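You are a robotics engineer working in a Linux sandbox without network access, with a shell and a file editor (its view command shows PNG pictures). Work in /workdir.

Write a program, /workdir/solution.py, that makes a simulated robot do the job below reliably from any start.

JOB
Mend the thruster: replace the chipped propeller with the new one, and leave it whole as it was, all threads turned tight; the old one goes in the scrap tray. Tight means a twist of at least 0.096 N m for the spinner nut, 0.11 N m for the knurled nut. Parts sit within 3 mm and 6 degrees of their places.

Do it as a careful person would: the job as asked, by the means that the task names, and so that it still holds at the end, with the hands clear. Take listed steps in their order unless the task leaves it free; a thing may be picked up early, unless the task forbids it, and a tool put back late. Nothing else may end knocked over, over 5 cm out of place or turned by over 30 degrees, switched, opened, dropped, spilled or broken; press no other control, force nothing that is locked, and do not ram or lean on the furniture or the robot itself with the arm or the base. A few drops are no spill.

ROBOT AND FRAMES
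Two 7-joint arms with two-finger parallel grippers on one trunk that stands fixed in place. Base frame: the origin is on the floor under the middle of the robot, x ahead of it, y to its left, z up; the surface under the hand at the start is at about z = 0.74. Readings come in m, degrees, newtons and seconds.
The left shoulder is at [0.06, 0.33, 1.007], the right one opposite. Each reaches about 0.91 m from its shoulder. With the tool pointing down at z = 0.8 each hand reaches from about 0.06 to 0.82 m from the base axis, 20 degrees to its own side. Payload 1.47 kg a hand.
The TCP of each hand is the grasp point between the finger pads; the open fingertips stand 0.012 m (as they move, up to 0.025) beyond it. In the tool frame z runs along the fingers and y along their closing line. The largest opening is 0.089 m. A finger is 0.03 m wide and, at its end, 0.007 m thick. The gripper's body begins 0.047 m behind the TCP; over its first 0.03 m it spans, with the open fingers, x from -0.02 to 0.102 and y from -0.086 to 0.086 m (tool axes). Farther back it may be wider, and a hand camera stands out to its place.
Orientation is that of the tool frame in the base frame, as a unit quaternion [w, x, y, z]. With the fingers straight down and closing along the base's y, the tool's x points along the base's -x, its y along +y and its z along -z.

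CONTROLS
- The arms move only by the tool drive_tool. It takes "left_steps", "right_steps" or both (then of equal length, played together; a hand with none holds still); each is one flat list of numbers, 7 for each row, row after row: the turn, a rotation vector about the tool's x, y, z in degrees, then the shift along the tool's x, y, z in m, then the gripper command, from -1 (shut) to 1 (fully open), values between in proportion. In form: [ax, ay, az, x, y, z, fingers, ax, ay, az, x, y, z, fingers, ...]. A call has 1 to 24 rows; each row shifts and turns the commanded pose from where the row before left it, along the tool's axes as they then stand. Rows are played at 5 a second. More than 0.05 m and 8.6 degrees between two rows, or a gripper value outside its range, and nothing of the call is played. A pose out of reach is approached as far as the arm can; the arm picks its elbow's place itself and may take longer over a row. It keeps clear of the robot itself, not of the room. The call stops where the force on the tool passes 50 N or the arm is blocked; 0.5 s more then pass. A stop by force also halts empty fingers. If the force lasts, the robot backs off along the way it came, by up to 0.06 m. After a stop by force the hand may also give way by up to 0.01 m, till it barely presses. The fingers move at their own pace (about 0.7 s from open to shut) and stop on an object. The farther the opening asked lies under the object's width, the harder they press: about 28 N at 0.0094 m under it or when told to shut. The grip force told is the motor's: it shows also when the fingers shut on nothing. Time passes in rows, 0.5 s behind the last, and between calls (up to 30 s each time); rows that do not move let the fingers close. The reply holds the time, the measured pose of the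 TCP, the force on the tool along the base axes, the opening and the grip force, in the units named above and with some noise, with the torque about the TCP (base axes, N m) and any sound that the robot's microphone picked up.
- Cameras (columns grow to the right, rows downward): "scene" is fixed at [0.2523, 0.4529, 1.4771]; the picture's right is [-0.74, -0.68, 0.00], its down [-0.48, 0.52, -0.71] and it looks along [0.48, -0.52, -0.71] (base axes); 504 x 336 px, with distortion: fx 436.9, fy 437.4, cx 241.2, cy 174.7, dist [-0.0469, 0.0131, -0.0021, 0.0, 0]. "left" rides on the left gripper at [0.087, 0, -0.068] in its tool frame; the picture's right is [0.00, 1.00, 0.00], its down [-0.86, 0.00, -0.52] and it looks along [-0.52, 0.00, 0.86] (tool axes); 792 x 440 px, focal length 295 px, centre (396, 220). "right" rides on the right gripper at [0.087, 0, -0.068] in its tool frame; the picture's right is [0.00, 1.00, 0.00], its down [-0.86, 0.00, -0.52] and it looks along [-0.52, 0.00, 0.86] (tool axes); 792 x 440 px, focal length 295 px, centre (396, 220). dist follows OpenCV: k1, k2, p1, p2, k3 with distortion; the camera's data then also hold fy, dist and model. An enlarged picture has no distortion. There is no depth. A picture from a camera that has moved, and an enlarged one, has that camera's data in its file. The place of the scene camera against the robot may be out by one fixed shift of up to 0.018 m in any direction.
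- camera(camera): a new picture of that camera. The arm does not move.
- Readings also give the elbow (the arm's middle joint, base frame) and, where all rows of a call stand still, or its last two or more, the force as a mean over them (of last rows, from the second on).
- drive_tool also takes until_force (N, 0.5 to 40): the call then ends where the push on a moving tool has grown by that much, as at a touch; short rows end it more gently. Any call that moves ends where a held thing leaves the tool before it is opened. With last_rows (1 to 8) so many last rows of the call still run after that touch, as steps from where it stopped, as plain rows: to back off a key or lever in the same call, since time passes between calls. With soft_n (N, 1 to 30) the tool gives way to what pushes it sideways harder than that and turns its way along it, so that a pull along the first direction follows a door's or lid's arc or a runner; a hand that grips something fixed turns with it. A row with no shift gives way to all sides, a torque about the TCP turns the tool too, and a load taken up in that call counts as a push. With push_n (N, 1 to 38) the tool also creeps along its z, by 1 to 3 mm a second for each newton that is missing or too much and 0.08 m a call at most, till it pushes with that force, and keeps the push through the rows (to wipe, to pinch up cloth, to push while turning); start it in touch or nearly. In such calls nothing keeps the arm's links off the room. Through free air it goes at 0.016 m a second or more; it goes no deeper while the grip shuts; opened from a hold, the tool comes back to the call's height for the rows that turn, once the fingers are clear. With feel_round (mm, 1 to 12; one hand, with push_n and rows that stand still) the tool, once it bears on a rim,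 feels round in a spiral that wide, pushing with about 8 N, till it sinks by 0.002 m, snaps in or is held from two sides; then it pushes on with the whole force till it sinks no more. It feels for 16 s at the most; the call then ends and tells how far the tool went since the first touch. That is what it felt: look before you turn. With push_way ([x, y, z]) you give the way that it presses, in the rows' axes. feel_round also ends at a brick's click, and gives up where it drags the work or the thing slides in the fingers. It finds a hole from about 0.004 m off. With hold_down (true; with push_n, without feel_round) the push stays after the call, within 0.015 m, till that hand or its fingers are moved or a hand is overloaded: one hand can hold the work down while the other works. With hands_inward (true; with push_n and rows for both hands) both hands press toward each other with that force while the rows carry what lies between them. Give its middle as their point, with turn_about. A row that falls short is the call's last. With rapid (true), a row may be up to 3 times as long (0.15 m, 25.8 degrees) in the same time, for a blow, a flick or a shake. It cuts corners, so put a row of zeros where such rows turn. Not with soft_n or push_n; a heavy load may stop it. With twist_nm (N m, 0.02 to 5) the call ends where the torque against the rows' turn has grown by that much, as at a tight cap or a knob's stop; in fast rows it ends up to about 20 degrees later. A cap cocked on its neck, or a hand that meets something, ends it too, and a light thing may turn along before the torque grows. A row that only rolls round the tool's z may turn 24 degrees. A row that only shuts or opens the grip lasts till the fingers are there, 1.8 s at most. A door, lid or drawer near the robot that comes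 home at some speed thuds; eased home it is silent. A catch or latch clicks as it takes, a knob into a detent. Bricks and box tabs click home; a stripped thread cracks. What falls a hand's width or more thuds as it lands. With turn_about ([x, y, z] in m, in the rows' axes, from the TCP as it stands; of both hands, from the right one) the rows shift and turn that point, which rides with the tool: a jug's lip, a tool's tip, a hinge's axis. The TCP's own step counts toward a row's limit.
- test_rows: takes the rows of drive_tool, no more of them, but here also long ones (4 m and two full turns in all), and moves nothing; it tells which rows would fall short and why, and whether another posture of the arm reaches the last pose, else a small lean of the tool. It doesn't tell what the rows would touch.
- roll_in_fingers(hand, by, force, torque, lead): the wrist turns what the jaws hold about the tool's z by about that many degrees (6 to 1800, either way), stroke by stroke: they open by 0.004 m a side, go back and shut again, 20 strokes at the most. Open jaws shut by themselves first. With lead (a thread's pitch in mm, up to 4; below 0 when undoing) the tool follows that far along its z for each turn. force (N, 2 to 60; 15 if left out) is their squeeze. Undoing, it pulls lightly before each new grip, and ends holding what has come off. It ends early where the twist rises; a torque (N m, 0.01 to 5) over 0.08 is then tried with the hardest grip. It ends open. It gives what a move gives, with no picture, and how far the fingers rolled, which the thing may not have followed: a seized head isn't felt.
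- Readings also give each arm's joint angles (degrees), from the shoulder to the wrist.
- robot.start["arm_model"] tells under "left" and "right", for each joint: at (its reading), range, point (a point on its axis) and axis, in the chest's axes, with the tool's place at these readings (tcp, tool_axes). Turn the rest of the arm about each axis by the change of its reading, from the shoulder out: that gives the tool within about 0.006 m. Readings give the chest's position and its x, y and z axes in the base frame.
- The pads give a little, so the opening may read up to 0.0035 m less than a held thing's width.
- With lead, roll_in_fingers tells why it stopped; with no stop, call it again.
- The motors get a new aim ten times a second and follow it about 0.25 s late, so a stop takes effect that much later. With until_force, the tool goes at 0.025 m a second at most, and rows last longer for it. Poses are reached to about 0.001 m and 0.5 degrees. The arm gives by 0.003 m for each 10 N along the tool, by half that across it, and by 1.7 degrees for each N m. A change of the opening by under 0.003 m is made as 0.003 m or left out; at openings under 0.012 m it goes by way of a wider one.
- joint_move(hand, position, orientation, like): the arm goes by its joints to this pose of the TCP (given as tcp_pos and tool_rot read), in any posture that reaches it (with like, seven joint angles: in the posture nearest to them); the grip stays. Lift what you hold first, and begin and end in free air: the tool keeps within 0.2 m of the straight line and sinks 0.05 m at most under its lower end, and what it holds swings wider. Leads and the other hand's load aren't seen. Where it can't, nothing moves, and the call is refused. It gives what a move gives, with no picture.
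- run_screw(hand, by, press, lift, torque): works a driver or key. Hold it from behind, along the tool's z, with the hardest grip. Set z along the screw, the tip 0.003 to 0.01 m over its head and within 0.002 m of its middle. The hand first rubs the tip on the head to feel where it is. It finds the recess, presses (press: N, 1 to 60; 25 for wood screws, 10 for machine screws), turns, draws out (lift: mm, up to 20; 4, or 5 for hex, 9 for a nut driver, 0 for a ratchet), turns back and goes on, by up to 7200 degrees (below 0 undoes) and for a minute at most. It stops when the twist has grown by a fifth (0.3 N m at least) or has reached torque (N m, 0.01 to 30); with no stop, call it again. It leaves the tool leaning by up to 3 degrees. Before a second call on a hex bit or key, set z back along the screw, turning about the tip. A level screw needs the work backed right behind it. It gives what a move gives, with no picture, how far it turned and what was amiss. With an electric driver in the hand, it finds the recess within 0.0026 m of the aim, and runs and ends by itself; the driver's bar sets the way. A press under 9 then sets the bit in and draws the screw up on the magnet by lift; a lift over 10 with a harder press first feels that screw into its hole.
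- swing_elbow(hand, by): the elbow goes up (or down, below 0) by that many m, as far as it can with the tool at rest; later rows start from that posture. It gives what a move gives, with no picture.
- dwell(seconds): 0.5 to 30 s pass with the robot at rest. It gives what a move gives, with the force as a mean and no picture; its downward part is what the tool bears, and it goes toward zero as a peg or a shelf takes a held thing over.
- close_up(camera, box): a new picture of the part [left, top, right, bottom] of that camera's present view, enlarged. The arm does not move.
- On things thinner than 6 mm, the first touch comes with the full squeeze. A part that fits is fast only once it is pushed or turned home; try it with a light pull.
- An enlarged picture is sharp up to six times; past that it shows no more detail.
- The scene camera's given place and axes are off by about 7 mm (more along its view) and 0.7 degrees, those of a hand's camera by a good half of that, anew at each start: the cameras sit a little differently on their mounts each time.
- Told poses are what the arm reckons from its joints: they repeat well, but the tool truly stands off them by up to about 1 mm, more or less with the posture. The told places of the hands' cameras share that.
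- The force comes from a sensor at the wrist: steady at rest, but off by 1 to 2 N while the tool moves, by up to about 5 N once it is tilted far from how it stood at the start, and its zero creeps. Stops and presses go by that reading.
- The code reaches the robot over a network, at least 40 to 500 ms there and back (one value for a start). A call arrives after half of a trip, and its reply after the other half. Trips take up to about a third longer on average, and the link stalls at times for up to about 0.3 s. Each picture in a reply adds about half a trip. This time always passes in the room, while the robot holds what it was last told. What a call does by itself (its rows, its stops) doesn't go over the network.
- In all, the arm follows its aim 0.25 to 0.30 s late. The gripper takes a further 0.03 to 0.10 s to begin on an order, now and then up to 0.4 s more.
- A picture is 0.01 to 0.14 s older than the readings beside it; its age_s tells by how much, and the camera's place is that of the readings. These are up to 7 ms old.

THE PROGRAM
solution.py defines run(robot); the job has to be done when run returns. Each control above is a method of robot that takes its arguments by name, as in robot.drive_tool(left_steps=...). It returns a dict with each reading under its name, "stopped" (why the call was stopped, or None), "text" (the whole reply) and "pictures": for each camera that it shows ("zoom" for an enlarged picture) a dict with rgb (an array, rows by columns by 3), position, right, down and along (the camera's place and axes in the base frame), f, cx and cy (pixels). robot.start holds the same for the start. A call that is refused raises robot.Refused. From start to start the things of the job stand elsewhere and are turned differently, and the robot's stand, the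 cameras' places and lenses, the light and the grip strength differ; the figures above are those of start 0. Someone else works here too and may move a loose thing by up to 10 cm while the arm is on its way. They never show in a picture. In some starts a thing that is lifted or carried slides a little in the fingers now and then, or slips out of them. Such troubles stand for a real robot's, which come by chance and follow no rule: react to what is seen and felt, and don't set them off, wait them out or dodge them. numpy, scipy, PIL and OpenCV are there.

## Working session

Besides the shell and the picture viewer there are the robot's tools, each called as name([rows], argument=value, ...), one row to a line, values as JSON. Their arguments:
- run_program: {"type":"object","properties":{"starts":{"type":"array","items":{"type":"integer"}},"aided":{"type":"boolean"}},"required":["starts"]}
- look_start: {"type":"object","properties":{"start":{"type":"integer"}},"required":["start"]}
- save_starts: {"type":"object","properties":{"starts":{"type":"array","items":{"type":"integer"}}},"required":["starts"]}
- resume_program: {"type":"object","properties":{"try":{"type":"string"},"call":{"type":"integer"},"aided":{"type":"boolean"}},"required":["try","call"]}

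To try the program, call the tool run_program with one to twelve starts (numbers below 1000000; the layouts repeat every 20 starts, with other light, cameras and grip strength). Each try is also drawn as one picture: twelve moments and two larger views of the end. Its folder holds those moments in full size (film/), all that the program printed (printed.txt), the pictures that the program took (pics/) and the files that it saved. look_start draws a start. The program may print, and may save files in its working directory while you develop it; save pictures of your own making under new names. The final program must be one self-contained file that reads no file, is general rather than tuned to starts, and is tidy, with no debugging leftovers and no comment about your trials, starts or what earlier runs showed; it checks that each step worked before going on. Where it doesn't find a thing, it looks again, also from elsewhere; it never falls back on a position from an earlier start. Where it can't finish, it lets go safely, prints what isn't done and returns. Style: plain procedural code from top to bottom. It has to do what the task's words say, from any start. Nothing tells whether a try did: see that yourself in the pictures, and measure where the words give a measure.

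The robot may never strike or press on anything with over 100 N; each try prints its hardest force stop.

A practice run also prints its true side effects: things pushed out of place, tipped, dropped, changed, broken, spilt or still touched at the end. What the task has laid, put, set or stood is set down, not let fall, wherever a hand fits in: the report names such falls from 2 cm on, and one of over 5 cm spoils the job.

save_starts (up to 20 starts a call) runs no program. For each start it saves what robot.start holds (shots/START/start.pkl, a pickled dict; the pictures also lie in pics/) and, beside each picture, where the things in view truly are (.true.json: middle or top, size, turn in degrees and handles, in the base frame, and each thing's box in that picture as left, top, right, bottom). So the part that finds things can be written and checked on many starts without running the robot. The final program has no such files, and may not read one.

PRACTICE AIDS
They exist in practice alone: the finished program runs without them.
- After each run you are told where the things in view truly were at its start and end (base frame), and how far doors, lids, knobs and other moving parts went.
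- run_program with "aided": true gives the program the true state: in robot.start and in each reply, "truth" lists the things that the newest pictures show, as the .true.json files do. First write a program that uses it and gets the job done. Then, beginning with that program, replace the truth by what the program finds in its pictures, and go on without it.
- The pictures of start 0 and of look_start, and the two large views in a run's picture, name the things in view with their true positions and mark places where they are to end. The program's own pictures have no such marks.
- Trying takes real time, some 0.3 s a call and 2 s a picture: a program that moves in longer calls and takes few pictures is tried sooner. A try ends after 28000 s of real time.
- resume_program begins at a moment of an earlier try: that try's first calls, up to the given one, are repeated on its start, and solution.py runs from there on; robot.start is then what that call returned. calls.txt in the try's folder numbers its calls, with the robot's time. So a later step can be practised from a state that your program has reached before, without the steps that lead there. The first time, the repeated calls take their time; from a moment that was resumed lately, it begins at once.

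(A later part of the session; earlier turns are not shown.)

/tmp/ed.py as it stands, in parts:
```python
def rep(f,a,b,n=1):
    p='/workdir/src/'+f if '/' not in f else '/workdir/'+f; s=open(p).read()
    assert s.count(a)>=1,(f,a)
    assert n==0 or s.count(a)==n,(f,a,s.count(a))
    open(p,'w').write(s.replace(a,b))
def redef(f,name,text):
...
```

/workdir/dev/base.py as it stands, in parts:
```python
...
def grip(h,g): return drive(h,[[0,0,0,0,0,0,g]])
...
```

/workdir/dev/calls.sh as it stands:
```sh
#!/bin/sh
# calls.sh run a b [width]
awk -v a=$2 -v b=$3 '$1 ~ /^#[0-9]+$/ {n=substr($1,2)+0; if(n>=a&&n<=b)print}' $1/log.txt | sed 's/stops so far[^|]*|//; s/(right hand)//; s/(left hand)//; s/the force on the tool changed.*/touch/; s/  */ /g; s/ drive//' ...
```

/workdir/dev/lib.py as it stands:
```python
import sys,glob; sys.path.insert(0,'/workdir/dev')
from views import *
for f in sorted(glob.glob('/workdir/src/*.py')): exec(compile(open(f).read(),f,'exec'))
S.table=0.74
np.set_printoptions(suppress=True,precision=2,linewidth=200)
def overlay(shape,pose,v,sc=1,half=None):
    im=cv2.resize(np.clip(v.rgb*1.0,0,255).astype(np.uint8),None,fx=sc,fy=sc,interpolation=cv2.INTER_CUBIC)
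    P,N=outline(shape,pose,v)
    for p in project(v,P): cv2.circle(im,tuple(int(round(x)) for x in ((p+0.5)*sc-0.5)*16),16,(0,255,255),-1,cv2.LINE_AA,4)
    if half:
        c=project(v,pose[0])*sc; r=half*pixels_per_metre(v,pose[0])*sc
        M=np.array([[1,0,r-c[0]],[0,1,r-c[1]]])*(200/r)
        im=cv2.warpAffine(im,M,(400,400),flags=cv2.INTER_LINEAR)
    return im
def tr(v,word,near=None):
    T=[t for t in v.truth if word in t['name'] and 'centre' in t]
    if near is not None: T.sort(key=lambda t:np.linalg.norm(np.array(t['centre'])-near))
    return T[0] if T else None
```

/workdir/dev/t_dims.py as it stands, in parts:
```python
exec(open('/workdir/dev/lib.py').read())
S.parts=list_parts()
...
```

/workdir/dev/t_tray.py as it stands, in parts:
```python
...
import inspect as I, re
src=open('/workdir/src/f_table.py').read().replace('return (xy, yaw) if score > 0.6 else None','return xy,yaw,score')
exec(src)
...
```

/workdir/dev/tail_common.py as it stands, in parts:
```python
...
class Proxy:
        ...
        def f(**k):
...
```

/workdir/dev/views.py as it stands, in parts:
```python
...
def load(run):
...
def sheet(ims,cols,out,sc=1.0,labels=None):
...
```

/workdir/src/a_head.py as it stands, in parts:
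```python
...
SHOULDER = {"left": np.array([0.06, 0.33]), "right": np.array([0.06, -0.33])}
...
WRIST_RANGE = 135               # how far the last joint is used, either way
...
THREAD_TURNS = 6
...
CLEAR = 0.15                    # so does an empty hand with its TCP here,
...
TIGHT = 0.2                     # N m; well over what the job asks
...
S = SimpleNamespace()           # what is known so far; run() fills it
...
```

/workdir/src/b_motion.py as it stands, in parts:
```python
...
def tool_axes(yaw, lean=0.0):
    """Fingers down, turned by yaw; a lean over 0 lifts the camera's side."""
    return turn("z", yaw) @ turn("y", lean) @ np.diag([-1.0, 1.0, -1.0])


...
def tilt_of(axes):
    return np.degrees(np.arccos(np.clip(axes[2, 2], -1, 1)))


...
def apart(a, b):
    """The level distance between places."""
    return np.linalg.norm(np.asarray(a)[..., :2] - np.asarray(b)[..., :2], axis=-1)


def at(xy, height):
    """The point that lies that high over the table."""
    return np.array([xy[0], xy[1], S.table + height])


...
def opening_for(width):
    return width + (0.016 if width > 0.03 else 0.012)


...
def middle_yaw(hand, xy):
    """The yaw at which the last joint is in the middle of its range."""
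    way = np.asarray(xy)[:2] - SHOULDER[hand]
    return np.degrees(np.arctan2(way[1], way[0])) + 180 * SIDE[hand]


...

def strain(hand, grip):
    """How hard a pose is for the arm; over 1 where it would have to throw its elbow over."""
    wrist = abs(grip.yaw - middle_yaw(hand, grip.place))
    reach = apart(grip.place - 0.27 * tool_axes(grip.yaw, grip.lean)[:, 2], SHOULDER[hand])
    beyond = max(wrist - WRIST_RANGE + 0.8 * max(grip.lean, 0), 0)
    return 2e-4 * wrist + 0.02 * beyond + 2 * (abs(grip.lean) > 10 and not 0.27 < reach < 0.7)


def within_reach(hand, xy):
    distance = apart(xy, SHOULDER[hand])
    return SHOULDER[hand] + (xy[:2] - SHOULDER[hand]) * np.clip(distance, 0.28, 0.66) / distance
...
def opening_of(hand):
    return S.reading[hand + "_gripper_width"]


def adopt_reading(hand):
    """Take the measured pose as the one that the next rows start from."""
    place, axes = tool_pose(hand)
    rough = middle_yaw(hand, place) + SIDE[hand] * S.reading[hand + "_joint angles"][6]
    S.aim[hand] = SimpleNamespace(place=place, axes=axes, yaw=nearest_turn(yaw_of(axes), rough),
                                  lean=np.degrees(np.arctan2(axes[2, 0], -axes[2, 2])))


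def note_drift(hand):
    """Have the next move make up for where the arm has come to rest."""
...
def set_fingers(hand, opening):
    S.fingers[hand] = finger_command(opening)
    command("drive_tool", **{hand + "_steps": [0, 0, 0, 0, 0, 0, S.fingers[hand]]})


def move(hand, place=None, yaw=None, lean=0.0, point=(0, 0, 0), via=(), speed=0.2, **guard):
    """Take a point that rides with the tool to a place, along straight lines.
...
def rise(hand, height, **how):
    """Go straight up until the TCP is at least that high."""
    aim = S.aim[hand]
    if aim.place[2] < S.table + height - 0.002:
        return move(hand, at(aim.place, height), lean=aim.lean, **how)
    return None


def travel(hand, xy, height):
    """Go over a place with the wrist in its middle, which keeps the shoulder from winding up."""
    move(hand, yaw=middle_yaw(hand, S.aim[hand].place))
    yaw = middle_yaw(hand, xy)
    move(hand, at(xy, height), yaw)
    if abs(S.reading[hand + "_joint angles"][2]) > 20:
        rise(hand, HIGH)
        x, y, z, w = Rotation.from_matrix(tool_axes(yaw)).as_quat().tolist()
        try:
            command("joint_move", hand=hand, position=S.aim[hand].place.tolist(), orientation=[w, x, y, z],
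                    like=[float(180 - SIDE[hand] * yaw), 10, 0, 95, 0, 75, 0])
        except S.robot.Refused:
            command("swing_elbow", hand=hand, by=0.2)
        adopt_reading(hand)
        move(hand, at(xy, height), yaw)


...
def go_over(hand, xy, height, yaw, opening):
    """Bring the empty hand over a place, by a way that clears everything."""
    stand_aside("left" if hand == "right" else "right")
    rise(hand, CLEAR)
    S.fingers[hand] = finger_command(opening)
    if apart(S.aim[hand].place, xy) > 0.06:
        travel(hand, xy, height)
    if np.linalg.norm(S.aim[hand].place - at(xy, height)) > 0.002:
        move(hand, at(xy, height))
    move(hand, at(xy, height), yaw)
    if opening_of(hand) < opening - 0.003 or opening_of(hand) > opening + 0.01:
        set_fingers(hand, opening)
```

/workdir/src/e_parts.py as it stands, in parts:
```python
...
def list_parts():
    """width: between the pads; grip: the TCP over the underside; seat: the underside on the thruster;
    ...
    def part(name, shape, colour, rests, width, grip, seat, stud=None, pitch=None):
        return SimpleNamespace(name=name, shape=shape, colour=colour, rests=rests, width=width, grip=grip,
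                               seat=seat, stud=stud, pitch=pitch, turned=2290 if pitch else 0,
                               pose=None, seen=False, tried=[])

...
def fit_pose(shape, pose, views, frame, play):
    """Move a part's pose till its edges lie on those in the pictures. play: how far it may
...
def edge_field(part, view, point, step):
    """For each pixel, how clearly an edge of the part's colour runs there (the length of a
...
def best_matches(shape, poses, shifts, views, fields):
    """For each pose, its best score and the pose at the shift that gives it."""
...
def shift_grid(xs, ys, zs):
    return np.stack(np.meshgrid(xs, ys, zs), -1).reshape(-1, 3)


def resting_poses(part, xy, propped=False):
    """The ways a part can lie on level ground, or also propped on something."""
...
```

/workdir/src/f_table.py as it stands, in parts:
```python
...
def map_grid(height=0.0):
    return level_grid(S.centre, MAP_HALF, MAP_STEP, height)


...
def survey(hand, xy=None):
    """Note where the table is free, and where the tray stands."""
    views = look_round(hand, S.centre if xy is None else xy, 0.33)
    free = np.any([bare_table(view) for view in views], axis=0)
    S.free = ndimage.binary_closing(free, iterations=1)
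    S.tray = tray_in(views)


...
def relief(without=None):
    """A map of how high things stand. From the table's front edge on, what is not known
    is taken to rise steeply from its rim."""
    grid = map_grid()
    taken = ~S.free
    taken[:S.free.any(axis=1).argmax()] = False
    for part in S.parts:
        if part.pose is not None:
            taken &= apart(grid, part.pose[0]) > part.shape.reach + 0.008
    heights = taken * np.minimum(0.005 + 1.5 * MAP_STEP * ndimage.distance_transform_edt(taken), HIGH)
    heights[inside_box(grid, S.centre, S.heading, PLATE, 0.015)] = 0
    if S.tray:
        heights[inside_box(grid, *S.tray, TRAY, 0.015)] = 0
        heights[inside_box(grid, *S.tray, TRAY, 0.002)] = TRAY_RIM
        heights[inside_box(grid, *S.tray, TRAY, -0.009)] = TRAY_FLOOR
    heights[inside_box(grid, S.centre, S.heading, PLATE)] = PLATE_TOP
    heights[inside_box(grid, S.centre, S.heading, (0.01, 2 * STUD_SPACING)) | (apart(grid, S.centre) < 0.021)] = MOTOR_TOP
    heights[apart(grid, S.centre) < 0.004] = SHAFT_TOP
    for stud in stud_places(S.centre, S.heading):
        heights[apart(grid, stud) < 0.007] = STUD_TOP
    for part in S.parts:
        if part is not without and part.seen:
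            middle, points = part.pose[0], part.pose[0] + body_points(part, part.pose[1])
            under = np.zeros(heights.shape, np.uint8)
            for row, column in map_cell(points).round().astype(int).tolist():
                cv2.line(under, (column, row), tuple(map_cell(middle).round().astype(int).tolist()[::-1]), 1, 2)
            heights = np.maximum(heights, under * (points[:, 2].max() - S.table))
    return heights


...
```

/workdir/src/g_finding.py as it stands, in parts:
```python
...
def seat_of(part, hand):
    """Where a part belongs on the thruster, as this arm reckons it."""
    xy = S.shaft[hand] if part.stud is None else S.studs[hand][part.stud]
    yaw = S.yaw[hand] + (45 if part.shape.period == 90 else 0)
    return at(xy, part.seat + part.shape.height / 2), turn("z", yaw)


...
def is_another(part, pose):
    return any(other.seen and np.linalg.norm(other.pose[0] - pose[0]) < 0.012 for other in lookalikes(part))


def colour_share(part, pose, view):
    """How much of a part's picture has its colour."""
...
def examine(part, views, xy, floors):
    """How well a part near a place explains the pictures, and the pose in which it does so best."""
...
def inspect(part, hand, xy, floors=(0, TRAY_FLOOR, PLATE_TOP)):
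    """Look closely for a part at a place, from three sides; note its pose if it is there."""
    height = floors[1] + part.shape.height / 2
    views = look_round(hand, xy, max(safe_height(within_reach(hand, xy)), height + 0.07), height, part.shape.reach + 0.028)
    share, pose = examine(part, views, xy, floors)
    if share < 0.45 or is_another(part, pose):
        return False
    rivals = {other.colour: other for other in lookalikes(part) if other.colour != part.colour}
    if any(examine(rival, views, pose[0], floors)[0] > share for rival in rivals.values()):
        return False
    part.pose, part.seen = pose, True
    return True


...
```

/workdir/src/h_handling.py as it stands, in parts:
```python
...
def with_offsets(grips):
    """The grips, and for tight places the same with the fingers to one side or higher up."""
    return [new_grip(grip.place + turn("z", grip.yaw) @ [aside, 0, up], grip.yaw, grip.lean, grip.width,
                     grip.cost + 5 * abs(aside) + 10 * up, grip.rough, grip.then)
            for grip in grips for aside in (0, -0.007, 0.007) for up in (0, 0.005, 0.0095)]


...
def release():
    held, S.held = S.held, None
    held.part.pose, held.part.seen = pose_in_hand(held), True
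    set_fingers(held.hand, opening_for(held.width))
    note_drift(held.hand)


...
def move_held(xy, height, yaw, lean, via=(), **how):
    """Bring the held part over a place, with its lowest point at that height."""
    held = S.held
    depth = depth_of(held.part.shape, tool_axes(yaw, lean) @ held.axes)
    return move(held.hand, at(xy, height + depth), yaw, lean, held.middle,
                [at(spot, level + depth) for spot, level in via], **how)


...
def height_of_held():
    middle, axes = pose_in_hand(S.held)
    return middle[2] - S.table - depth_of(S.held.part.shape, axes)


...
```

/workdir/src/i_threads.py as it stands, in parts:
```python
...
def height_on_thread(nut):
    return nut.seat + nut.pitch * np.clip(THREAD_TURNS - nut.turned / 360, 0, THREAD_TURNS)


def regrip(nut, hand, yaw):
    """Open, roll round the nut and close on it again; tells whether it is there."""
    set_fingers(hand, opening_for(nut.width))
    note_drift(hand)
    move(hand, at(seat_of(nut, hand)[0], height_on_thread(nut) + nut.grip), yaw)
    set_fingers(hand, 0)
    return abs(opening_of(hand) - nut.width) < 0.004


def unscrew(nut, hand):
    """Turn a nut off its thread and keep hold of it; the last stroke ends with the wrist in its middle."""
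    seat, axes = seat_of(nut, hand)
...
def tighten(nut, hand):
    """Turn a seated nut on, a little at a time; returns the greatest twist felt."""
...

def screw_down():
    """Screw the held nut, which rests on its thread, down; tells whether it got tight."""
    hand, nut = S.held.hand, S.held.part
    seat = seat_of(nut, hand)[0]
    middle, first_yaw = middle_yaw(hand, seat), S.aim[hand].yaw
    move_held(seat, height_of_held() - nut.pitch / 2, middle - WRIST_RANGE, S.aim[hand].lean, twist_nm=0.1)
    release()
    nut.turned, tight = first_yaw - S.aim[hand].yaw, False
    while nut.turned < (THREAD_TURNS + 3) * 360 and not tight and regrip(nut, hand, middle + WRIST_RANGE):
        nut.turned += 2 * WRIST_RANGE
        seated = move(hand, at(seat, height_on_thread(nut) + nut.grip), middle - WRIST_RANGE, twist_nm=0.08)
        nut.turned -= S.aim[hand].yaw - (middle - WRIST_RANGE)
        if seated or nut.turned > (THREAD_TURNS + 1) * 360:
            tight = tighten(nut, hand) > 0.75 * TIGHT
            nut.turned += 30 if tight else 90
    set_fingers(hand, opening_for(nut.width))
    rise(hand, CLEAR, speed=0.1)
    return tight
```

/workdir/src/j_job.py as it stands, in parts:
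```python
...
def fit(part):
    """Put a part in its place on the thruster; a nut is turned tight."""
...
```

View /tmp/f.png

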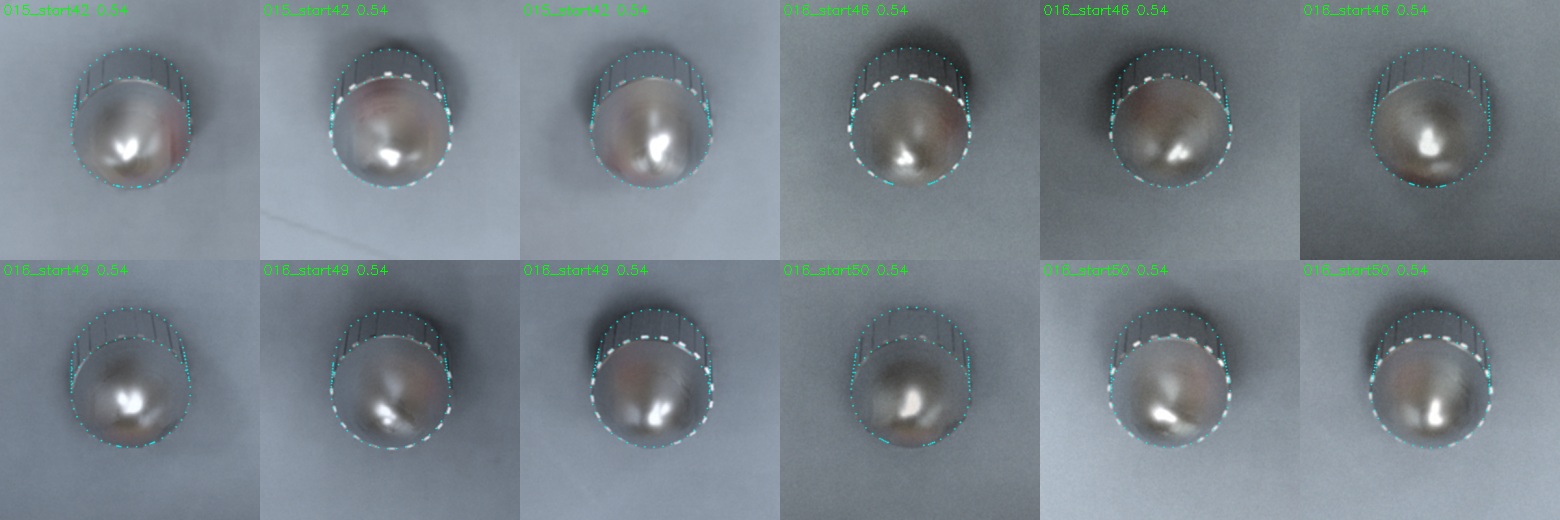

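```bash
cd /workdir && cat > /tmp/v.py <<'EOF'
exec(open('/workdir/dev/lib.py').read())
def dec(d): 
    v=SimpleNamespace(**d); v.rgb=cv2.imdecode(v.rgb,cv2.IMREAD_COLOR).astype(np.float32); return v
S.parts=list_parts(); part=S.parts[3]
T=pickle.load(open('/tmp/tri_3.pkl','rb')); ims=[]
for t in T:
    if not ((t[0]['run'].endswith('56') and int(t[0]['t'])==730) or (t[0]['run'].endswith('41') and int(t[0]['t']) in(927,945))): continue
    V=views=[dec(d) for d in t]; S.table=V[0].table; xy=V[0].point[:2]; floors=V[0].floors
    fields = [edge_field(part, view, at(xy, floors[1]), 0.0015) for view in views]
    run = np.arange(-0.018, 0.0181, 0.0015)
    poses = [(middle + [0, 0, floors[0]], axes) for middle, axes in resting_poses(part, xy, propped=True)]
    matches = best_matches(part.shape, poses, shift_grid(run, run, np.array(floors) - floors[0]), views, fields)
    seen=[]; print(xy*1000)
    for score,pose in matches:
        tilt=round(tilt_of(pose[1]))
        if seen.count(tilt)<1:
            seen.append(tilt); p,s=fit_pose(part.shape, pose, views, np.eye(3), [0.003, 0.003, 0.002, 6, 6, 10])
            print(tilt,'%.2f'%score,pose[0]*1000,'->',p[0]*1000,'%.0f %.2f'%(tilt_of(p[1]),s))
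    ims+=[overlay(part.shape,examine(part,V,xy,floors)[1],v,2,0.022) for v in V]
sheet(ims,6,'/tmp/f.png',0.6)
EOF
python3 /tmp/v.py;  python3 dev/tr.py runs/015_start41 t820-1050 60
```

```text
[ 436.16 -246.42]
155 0.48 [ 434.66 -241.92  751.48] -> [ 435.85 -242.51  752.48] 160 0.48
25 0.48 [ 439.16 -246.42  755.7 ] -> [ 438.27 -246.08  757.07] 19 0.51
0 0.46 [ 436.16 -244.92  756.6 ] -> [ 436.65 -245.12  757.94] 4 0.49
125 0.31 [ 440.66 -244.92  753.54] -> [ 440.   -246.3   753.89] 130 0.31
55 0.30 [ 436.16 -244.92  759.67] -> [ 436.39 -245.09  760.83] 35 0.45
90 0.27 [ 437.66 -243.42  750.6 ] -> [ 437.31 -242.72  751.6 ] 85 0.28
[ 384.16 -280.42]
25 0.36 [ 376.66 -275.92  755.7 ] -> [ 377.86 -275.9   756.45] 13 0.44
0 0.35 [ 375.16 -277.42  752.6 ] -> [ 374.39 -277.44  752.25] 3 0.33
155 0.34 [ 381.16 -277.42  751.48] -> [ 380.4  -278.33  750.65] 157 0.36
90 0.34 [ 379.66 -277.42  750.6 ] -> [ 379.94 -278.16  750.81] 88 0.72
55 0.28 [ 378.16 -275.92  755.67] -> [ 375.97 -276.44  752.3 ] 50 0.38
125 0.27 [ 376.66 -272.92  749.54] -> [ 377.28 -272.68  748.25] 122 0.32
[436.85 119.44]
0 0.41 [439.85 116.44 752.2 ] -> [438.05 116.18 749.28] 9 0.36
25 0.34 [438.35 117.94 755.3 ] -> [437.12 119.44 752.93] 13 0.41
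125 0.26 [439.85 120.94 749.14] -> [437.85 121.58 747.16] 112 0.26
155 0.26 [438.35 116.44 751.08] -> [438.59 116.31 752.18] 158 0.24
55 0.23 [441.35 111.94 755.27] -> [441.08 112.03 756.73] 62 0.26
90 0.22 [441.35 113.44 750.2 ] -> [441.4  114.55 748.18] 88 0.26
SEEN 0.66 449 -306 753 t4
   g 449 -306 777 wr0 l0 w20.0 c0.00 grasp True #431 lift RAISED Slipped() #432
SEEN 0.70 451 -304 753 t3
   g 451 -304 777 wr75 l0 w20.0 c0.00 grasp True #448 lift RAISED Slipped() #450
(2 x no) SEEN 0.73 380 -278 751 t88
   g 380 -278 767 wr-32 l0 w20.0 c0.01 grasp True #497
   g 395 -6 769 wr-91 l50 w18.7 c0.00 set_down True #506
SEEN 0.69 397 -8 754 t1
   g 397 -8 768 wr0 l0 w20.0 c0.00 grasp True #522
```

View /tmp/f.png

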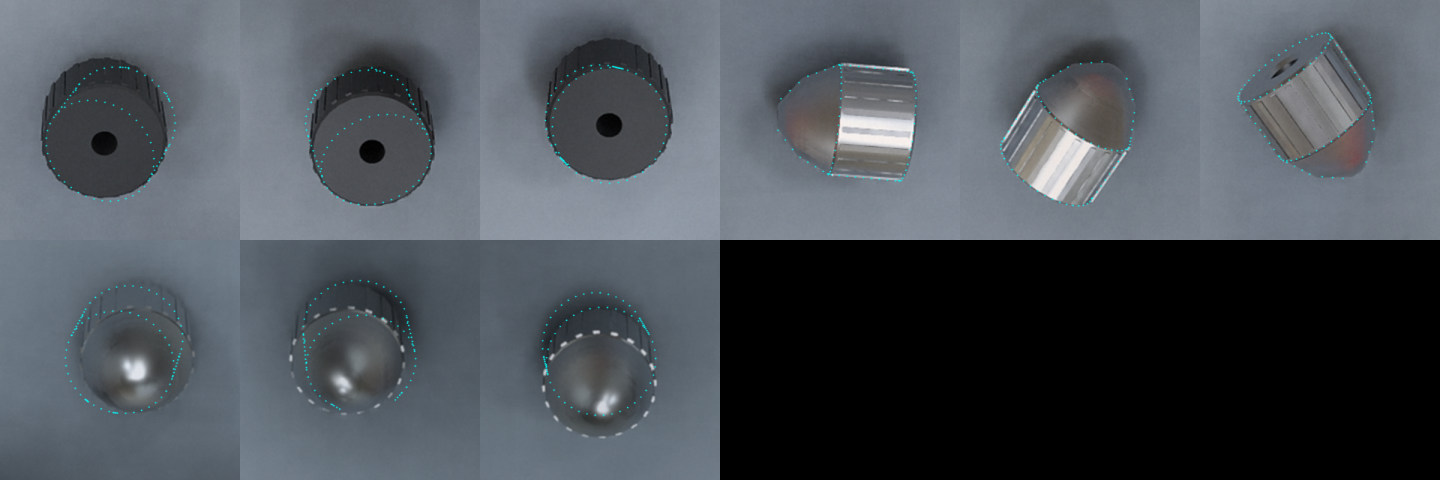

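```bash
cd /workdir && cp -r src /tmp/src_bak3 && cat > /tmp/e2.py <<'EOF'
exec(open('/workdir/dev/ed.py').read())
redef('b_motion.py','strain','''
def strain(hand, grip):
    """How hard a pose is for the arm. Leaning toward the shoulder straightens the wrist,
    and the elbow would have to swing round."""
    wrist = abs(grip.yaw - middle_yaw(hand, grip.place))
    reach = apart(grip.place - 0.27 * tool_axes(grip.yaw, grip.lean)[:, 2], SHOULDER[hand])
    beyond = max(wrist - WRIST_RANGE + 0.8 * max(grip.lean, 0), 0)
    inward = max(grip.lean * np.cos(np.radians(wrist)) - 18, 0)
    return 2e-4 * wrist + 0.02 * beyond + 0.03 * inward + 2 * (abs(grip.lean) > 10 and not 0.27 < reach < 0.7)
''')
rep('b_motion.py','''    if apart(S.aim[hand].place, xy) > 0.06:
''','''    if apart(S.aim[hand].place, xy) > 0.06 or swivel_of(hand) > 60:
''')
rep('b_motion.py','abs(S.reading[hand + "_joint angles"][2]) > 20','swivel_of(hand) > 20')
rep('b_motion.py','''def adopt_reading(hand):''','''def swivel_of(hand):
    """How far the upper arm is turned about itself."""
    return abs(S.reading[hand + "_joint angles"][2])


def adopt_reading(hand):''')
rep('f_table.py','> part.shape.reach + 0.008','> part.shape.reach + 0.02')
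rep('f_table.py','''    """Note where the table is free, and where the tray stands."""''','''    """Note where the tray stands, and where the table is free but for the parts of the job."""''')
rep('f_table.py','''    S.free = ndimage.binary_closing''','''    for part in S.parts:
        if part.seen:
            free |= S.free & (apart(map_grid(), part.pose[0]) < part.shape.reach + 0.025)
    S.free = ndimage.binary_closing''')
rep('h_handling.py','for up in (0, 0.005, 0.0095)]','for up in (0, 0.005)]')
redef('i_threads.py','regrip','''
def regrip(nut, hand, yaw):
    """Open, roll round the nut and close on it again; tells whether it is there."""
    place = at(seat_of(nut, hand)[0], height_on_thread(nut) + nut.grip)
    set_fingers(hand, opening_for(nut.width))
    move(hand, place, yaw)
    note_drift(hand)
    move(hand, place, yaw)
    set_fingers(hand, 0)
    return abs(opening_of(hand) - nut.width) < 0.004
''')
redef('g_finding.py','examine','''
def refine(part, pose, views):
    """Fit a pose to three pictures; returns how well it then explains them, and the pose."""
    pose, _ = fit_pose(part.shape, pose, views, np.eye(3), [0.003, 0.003, 0.002, 6, 6, 10])
    shares = [fit_pose(part.shape, pose, [view], view.axes, [5e-4, 5e-4, 1e-4, 0.1, 0.1, 0.1])[1]
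              * min(1, colour_share(part, pose, view) / 0.3) for view in views]
    return np.average(sorted(shares), weights=[1, 3, 3]), pose


def examine(part, views, xy, floors):
    """How well a part near a place explains the pictures, and the pose in which it does so best."""
    fields = [edge_field(part, view, at(xy, floors[1]), 0.0015) for view in views]
    run = np.arange(-0.018, 0.0181, 0.0015)
    poses = [(middle + [0, 0, floors[0]], axes) for middle, axes in resting_poses(part, xy, propped=True)]
    matches = best_matches(part.shape, poses, shift_grid(run, run, np.array(floors) - floors[0]), views, fields)
    starts, tilts = [], []
    for score, pose in matches:
        tilt = round(tilt_of(pose[1]))
        if tilts.count(tilt) < 2 and score > max(0.1, 0.6 * matches[0][0]):
            starts.append(pose)
            tilts.append(tilt)
    if starts and not part.shape.period:
        spots = [xy, *(middle for middle, _ in starts[:4])]
        starts += [(at(spot, floors[0] + part.shape.height / 2), np.eye(3)) for spot in spots]
    return max((refine(part, pose, views) for pose in starts), key=lambda fit: fit[0], default=(0, None))
''')
rep('g_finding.py','''    if share < 0.45 or is_another(part, pose):
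''','''    expected = share and part.pose is not None and np.linalg.norm(pose[0] - part.pose[0]) < 0.003
    if share < (0.35 if expected else 0.45) or is_another(part, pose):
''')
redef('i_threads.py','screw_down','''
def screw_down():
    """Screw the held nut, which rests on its thread, down; tells whether it got tight.
    A nut that binds long before its seat is cross-threaded and is not forced."""
    hand, nut = S.held.hand, S.held.part
    seat = seat_of(nut, hand)[0]
    middle, first_yaw = middle_yaw(hand, seat), S.aim[hand].yaw
    move_held(seat, height_of_held() - nut.pitch / 2, middle - WRIST_RANGE, S.aim[hand].lean, twist_nm=0.1)
    release()
    nut.turned, tight = first_yaw - S.aim[hand].yaw, False
    while nut.turned < (THREAD_TURNS + 3) * 360 and not tight and regrip(nut, hand, middle + WRIST_RANGE):
        nut.turned += 2 * WRIST_RANGE
        binds = move(hand, at(seat, height_on_thread(nut) + nut.grip), middle - WRIST_RANGE, twist_nm=0.08)
        nut.turned -= S.aim[hand].yaw - (middle - WRIST_RANGE)
        if binds and nut.turned < (THREAD_TURNS - 2) * 360:
            break
        if binds or nut.turned > (THREAD_TURNS + 1) * 360:
            tight = tighten(nut, hand) > 0.75 * TIGHT
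            nut.turned += 30 if tight else 90
    set_fingers(hand, opening_for(nut.width))
    rise(hand, CLEAR, speed=0.1)
    return tight
''')
EOF
python3 /tmp/e2.py && ./build.sh dev/tail_none.py; dev/calls.sh runs/016_start53 495 535 150 | grep -E " n12 | n6 " | sed 's/ q \[[^]]*\]//; s/ l-*0\.[0-9] r-*0\.[0-9]//'; echo; dev/calls.sh runs/016_start56 502 556 150 | grep -E " n12 | n2[0-9] " | sed 's/ q \[[^]]*\]//'; echo;  dev/calls.sh runs/016_start46 575 621 150 | grep -E " n12 | n[678] " | sed 's/ q \[[^]]*\]//'
```

```text
 #496 923.0 l n6 [485.5 29.1 855.8] y114.8 F [0.4, -0.3, 0.6] Mz -0.01 w 0.0202 28.2 STOP 2 : touch
 #499 927.3 l n6 [484.2 30.7 890.5] y9.8 F [0.1, 0.0, 0.4] Mz -0.03 w 0.032 0.2 
 #505 937.6 l n12 [485.1 29.5 855. ] y-80.6 F [0.2, 0.2, 0.5] Mz -0.25 w 0.0191 27.8 
 #509 946.5 l n12 [484.8 29.8 856.3] y-80.5 F [0.4, 0.2, 0.7] Mz -0.3 w 0.0191 27.4 
 #513 954.6 l n6 [484.7 30. 854.9] y144.6 F [0.8, -1.0, 0.4] Mz -0.28 w 0.0191 28.7 
 #514 956.0 l n6 [484.9 30. 855. ] y144.7 F [0.5, -0.1, 0.4] Mz -0.02 w 0.0191 28.0 STOP 2 : touch
 #523 970.9 l n12 [484.6 29.8 855.3] y-80.2 F [0.6, -0.1, 0.2] Mz -0.03 w 0.0191 27.6 
 #527 980.1 l n12 [485. 29.6 856. ] y-80.2 F [0.6, -0.7, -0.1] Mz -0.02 w 0.0191 28.2 
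 #531 987.9 l n6 [485. 29.6 855.7] y144.7 F [0.7, -0.3, 0.3] Mz -0.03 w 0.0191 28.3 
 #532 990.0 l n6 [484.9 30. 884.3] y144.5 F [0.7, -0.4, -0.3] Mz -0.03 w 0.0191 27.7 

 #503 828.4 r n21 [536. -69.7 854.3] y73.5 l1.0 r-0.1 F [-1.3, 1.0, -0.3] Mz 0.02 w 0.02 28.1 
 #508 837.3 r n12 [535.7 -70.8 853.9] y73.2 l0.1 r-0.2 F [-1.1, -3.0, 2.8] Mz 0.02 w 0.02 27.9 
 #512 846.0 r n12 [535.9 -70.2 852.8] y74.1 l-0.0 r0.0 F [-0.8, -3.5, 0.4] Mz 0.02 w 0.02 28.2 
 #516 855.4 r n12 [535.9 -70.4 851.7] y74.0 l0.2 r0.1 F [-2.3, -4.8, 3.2] Mz 0.02 w 0.0196 27.9 
 #520 864.8 r n12 [535.7 -70.7 850.5] y73.9 l0.2 r0.1 F [-3.3, -5.3, 3.2] Mz 0.02 w 0.0192 28.2 
 #524 874.7 r n12 [535.7 -71.8 850.1] y74.2 l0.5 r0.3 F [-3.7, -9.7, 3.5] Mz 0.02 w 0.0188 27.9 
 #528 884.3 r n12 [535.8 -70.2 849.2] y73.7 l0.1 r-0.1 F [-4.1, -12.2, 5.7] Mz 0.01 w 0.0188 28.4 
 #532 894.5 r n12 [535.9 -70.1 848.3] y73.6 l0.3 r-0.0 F [-3.3, -12.2, 4.0] Mz 0.01 w 0.0188 27.6 
 #536 904.9 r n12 [535.7 -71.7 849. ] y73.7 l0.3 r0.1 F [-4.4, -15.1, 3.5] Mz 0.03 w 0.0188 28.1 
 #540 912.8 r n12 [540.1 -68.2 848.8] y-156.6 l0.6 r0.1 F [-1.0, 1.7, -0.5] Mz 0.04 w 0.0188 28.0 STOP 7 : the torque 

 #575 977.8 l n8 [485.6 79.5 858. ] y149.5 l-1.8 r0.3 F [0.1, 0.3, -0.8] Mz 0.02 w 0.0195 28.3 STOP 6 : touch
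 #582 998.2 l n12 [484. 80.1 853.3] y14.2 l-0.1 r-0.4 F [4.2, 0.8, -0.4] Mz 0.03 w 0.0188 28.1 stops so far: 2, the harde
 #586 1008.2 l n12 [484.5 80.1 853.7] y14.2 l-0.3 r-0.0 F [4.3, 1.7, 0.7] Mz 0.02 w 0.0188 28.2 stops so far: 2, the hard
 #590 1017.5 l n12 [484.6 79.9 852.3] y14.9 l0.1 r0.2 F [4.0, 1.3, 0.0] Mz 0.02 w 0.0191 28.0 stops so far: 2, the hardes
 #594 1027.1 l n12 [483.8 80. 851.6] y14.7 l0.1 r0.1 F [2.9, 1.4, 1.5] Mz 0.03 w 0.0188 28.1 stops so far: 2, the hardest
 #598 1035.5 l n12 [484. 80.1 852.2] y14.6 l0.1 r0.0 F [0.3, 0.7, -0.3] Mz 0.03 w 0.0188 27.7 stops so far: 2, the hardes
 #602 1044.0 l n12 [484.4 80. 850.1] y14.4 l-0.0 r0.0 F [0.0, 0.3, 1.9] Mz -0.02 w 0.0188 27.9 stops so far: 2, the harde
 #606 1053.6 l n12 [484.5 80. 849.8] y14.3 l-0.1 r0.1 F [0.2, 0.2, -0.6] Mz -0.01 w 0.0188 27.5 stops so far: 2, the hard
 #608 1057.9 l n12 [484.7 79.7 849.4] y-75.4 l0.0 r-0.2 F [0.2, 0.0, -0.8] Mz 0.01 w 0.032 0.1 stops so far: 2, the hardes
 #610 1062.2 l n12 [484.5 80. 848.5] y17.9 l-0.0 r0.0 F [-0.3, 0.4, -0.4] Mz -0.13 w 0.0188 27.7 STOP 12 : the torque gre
```

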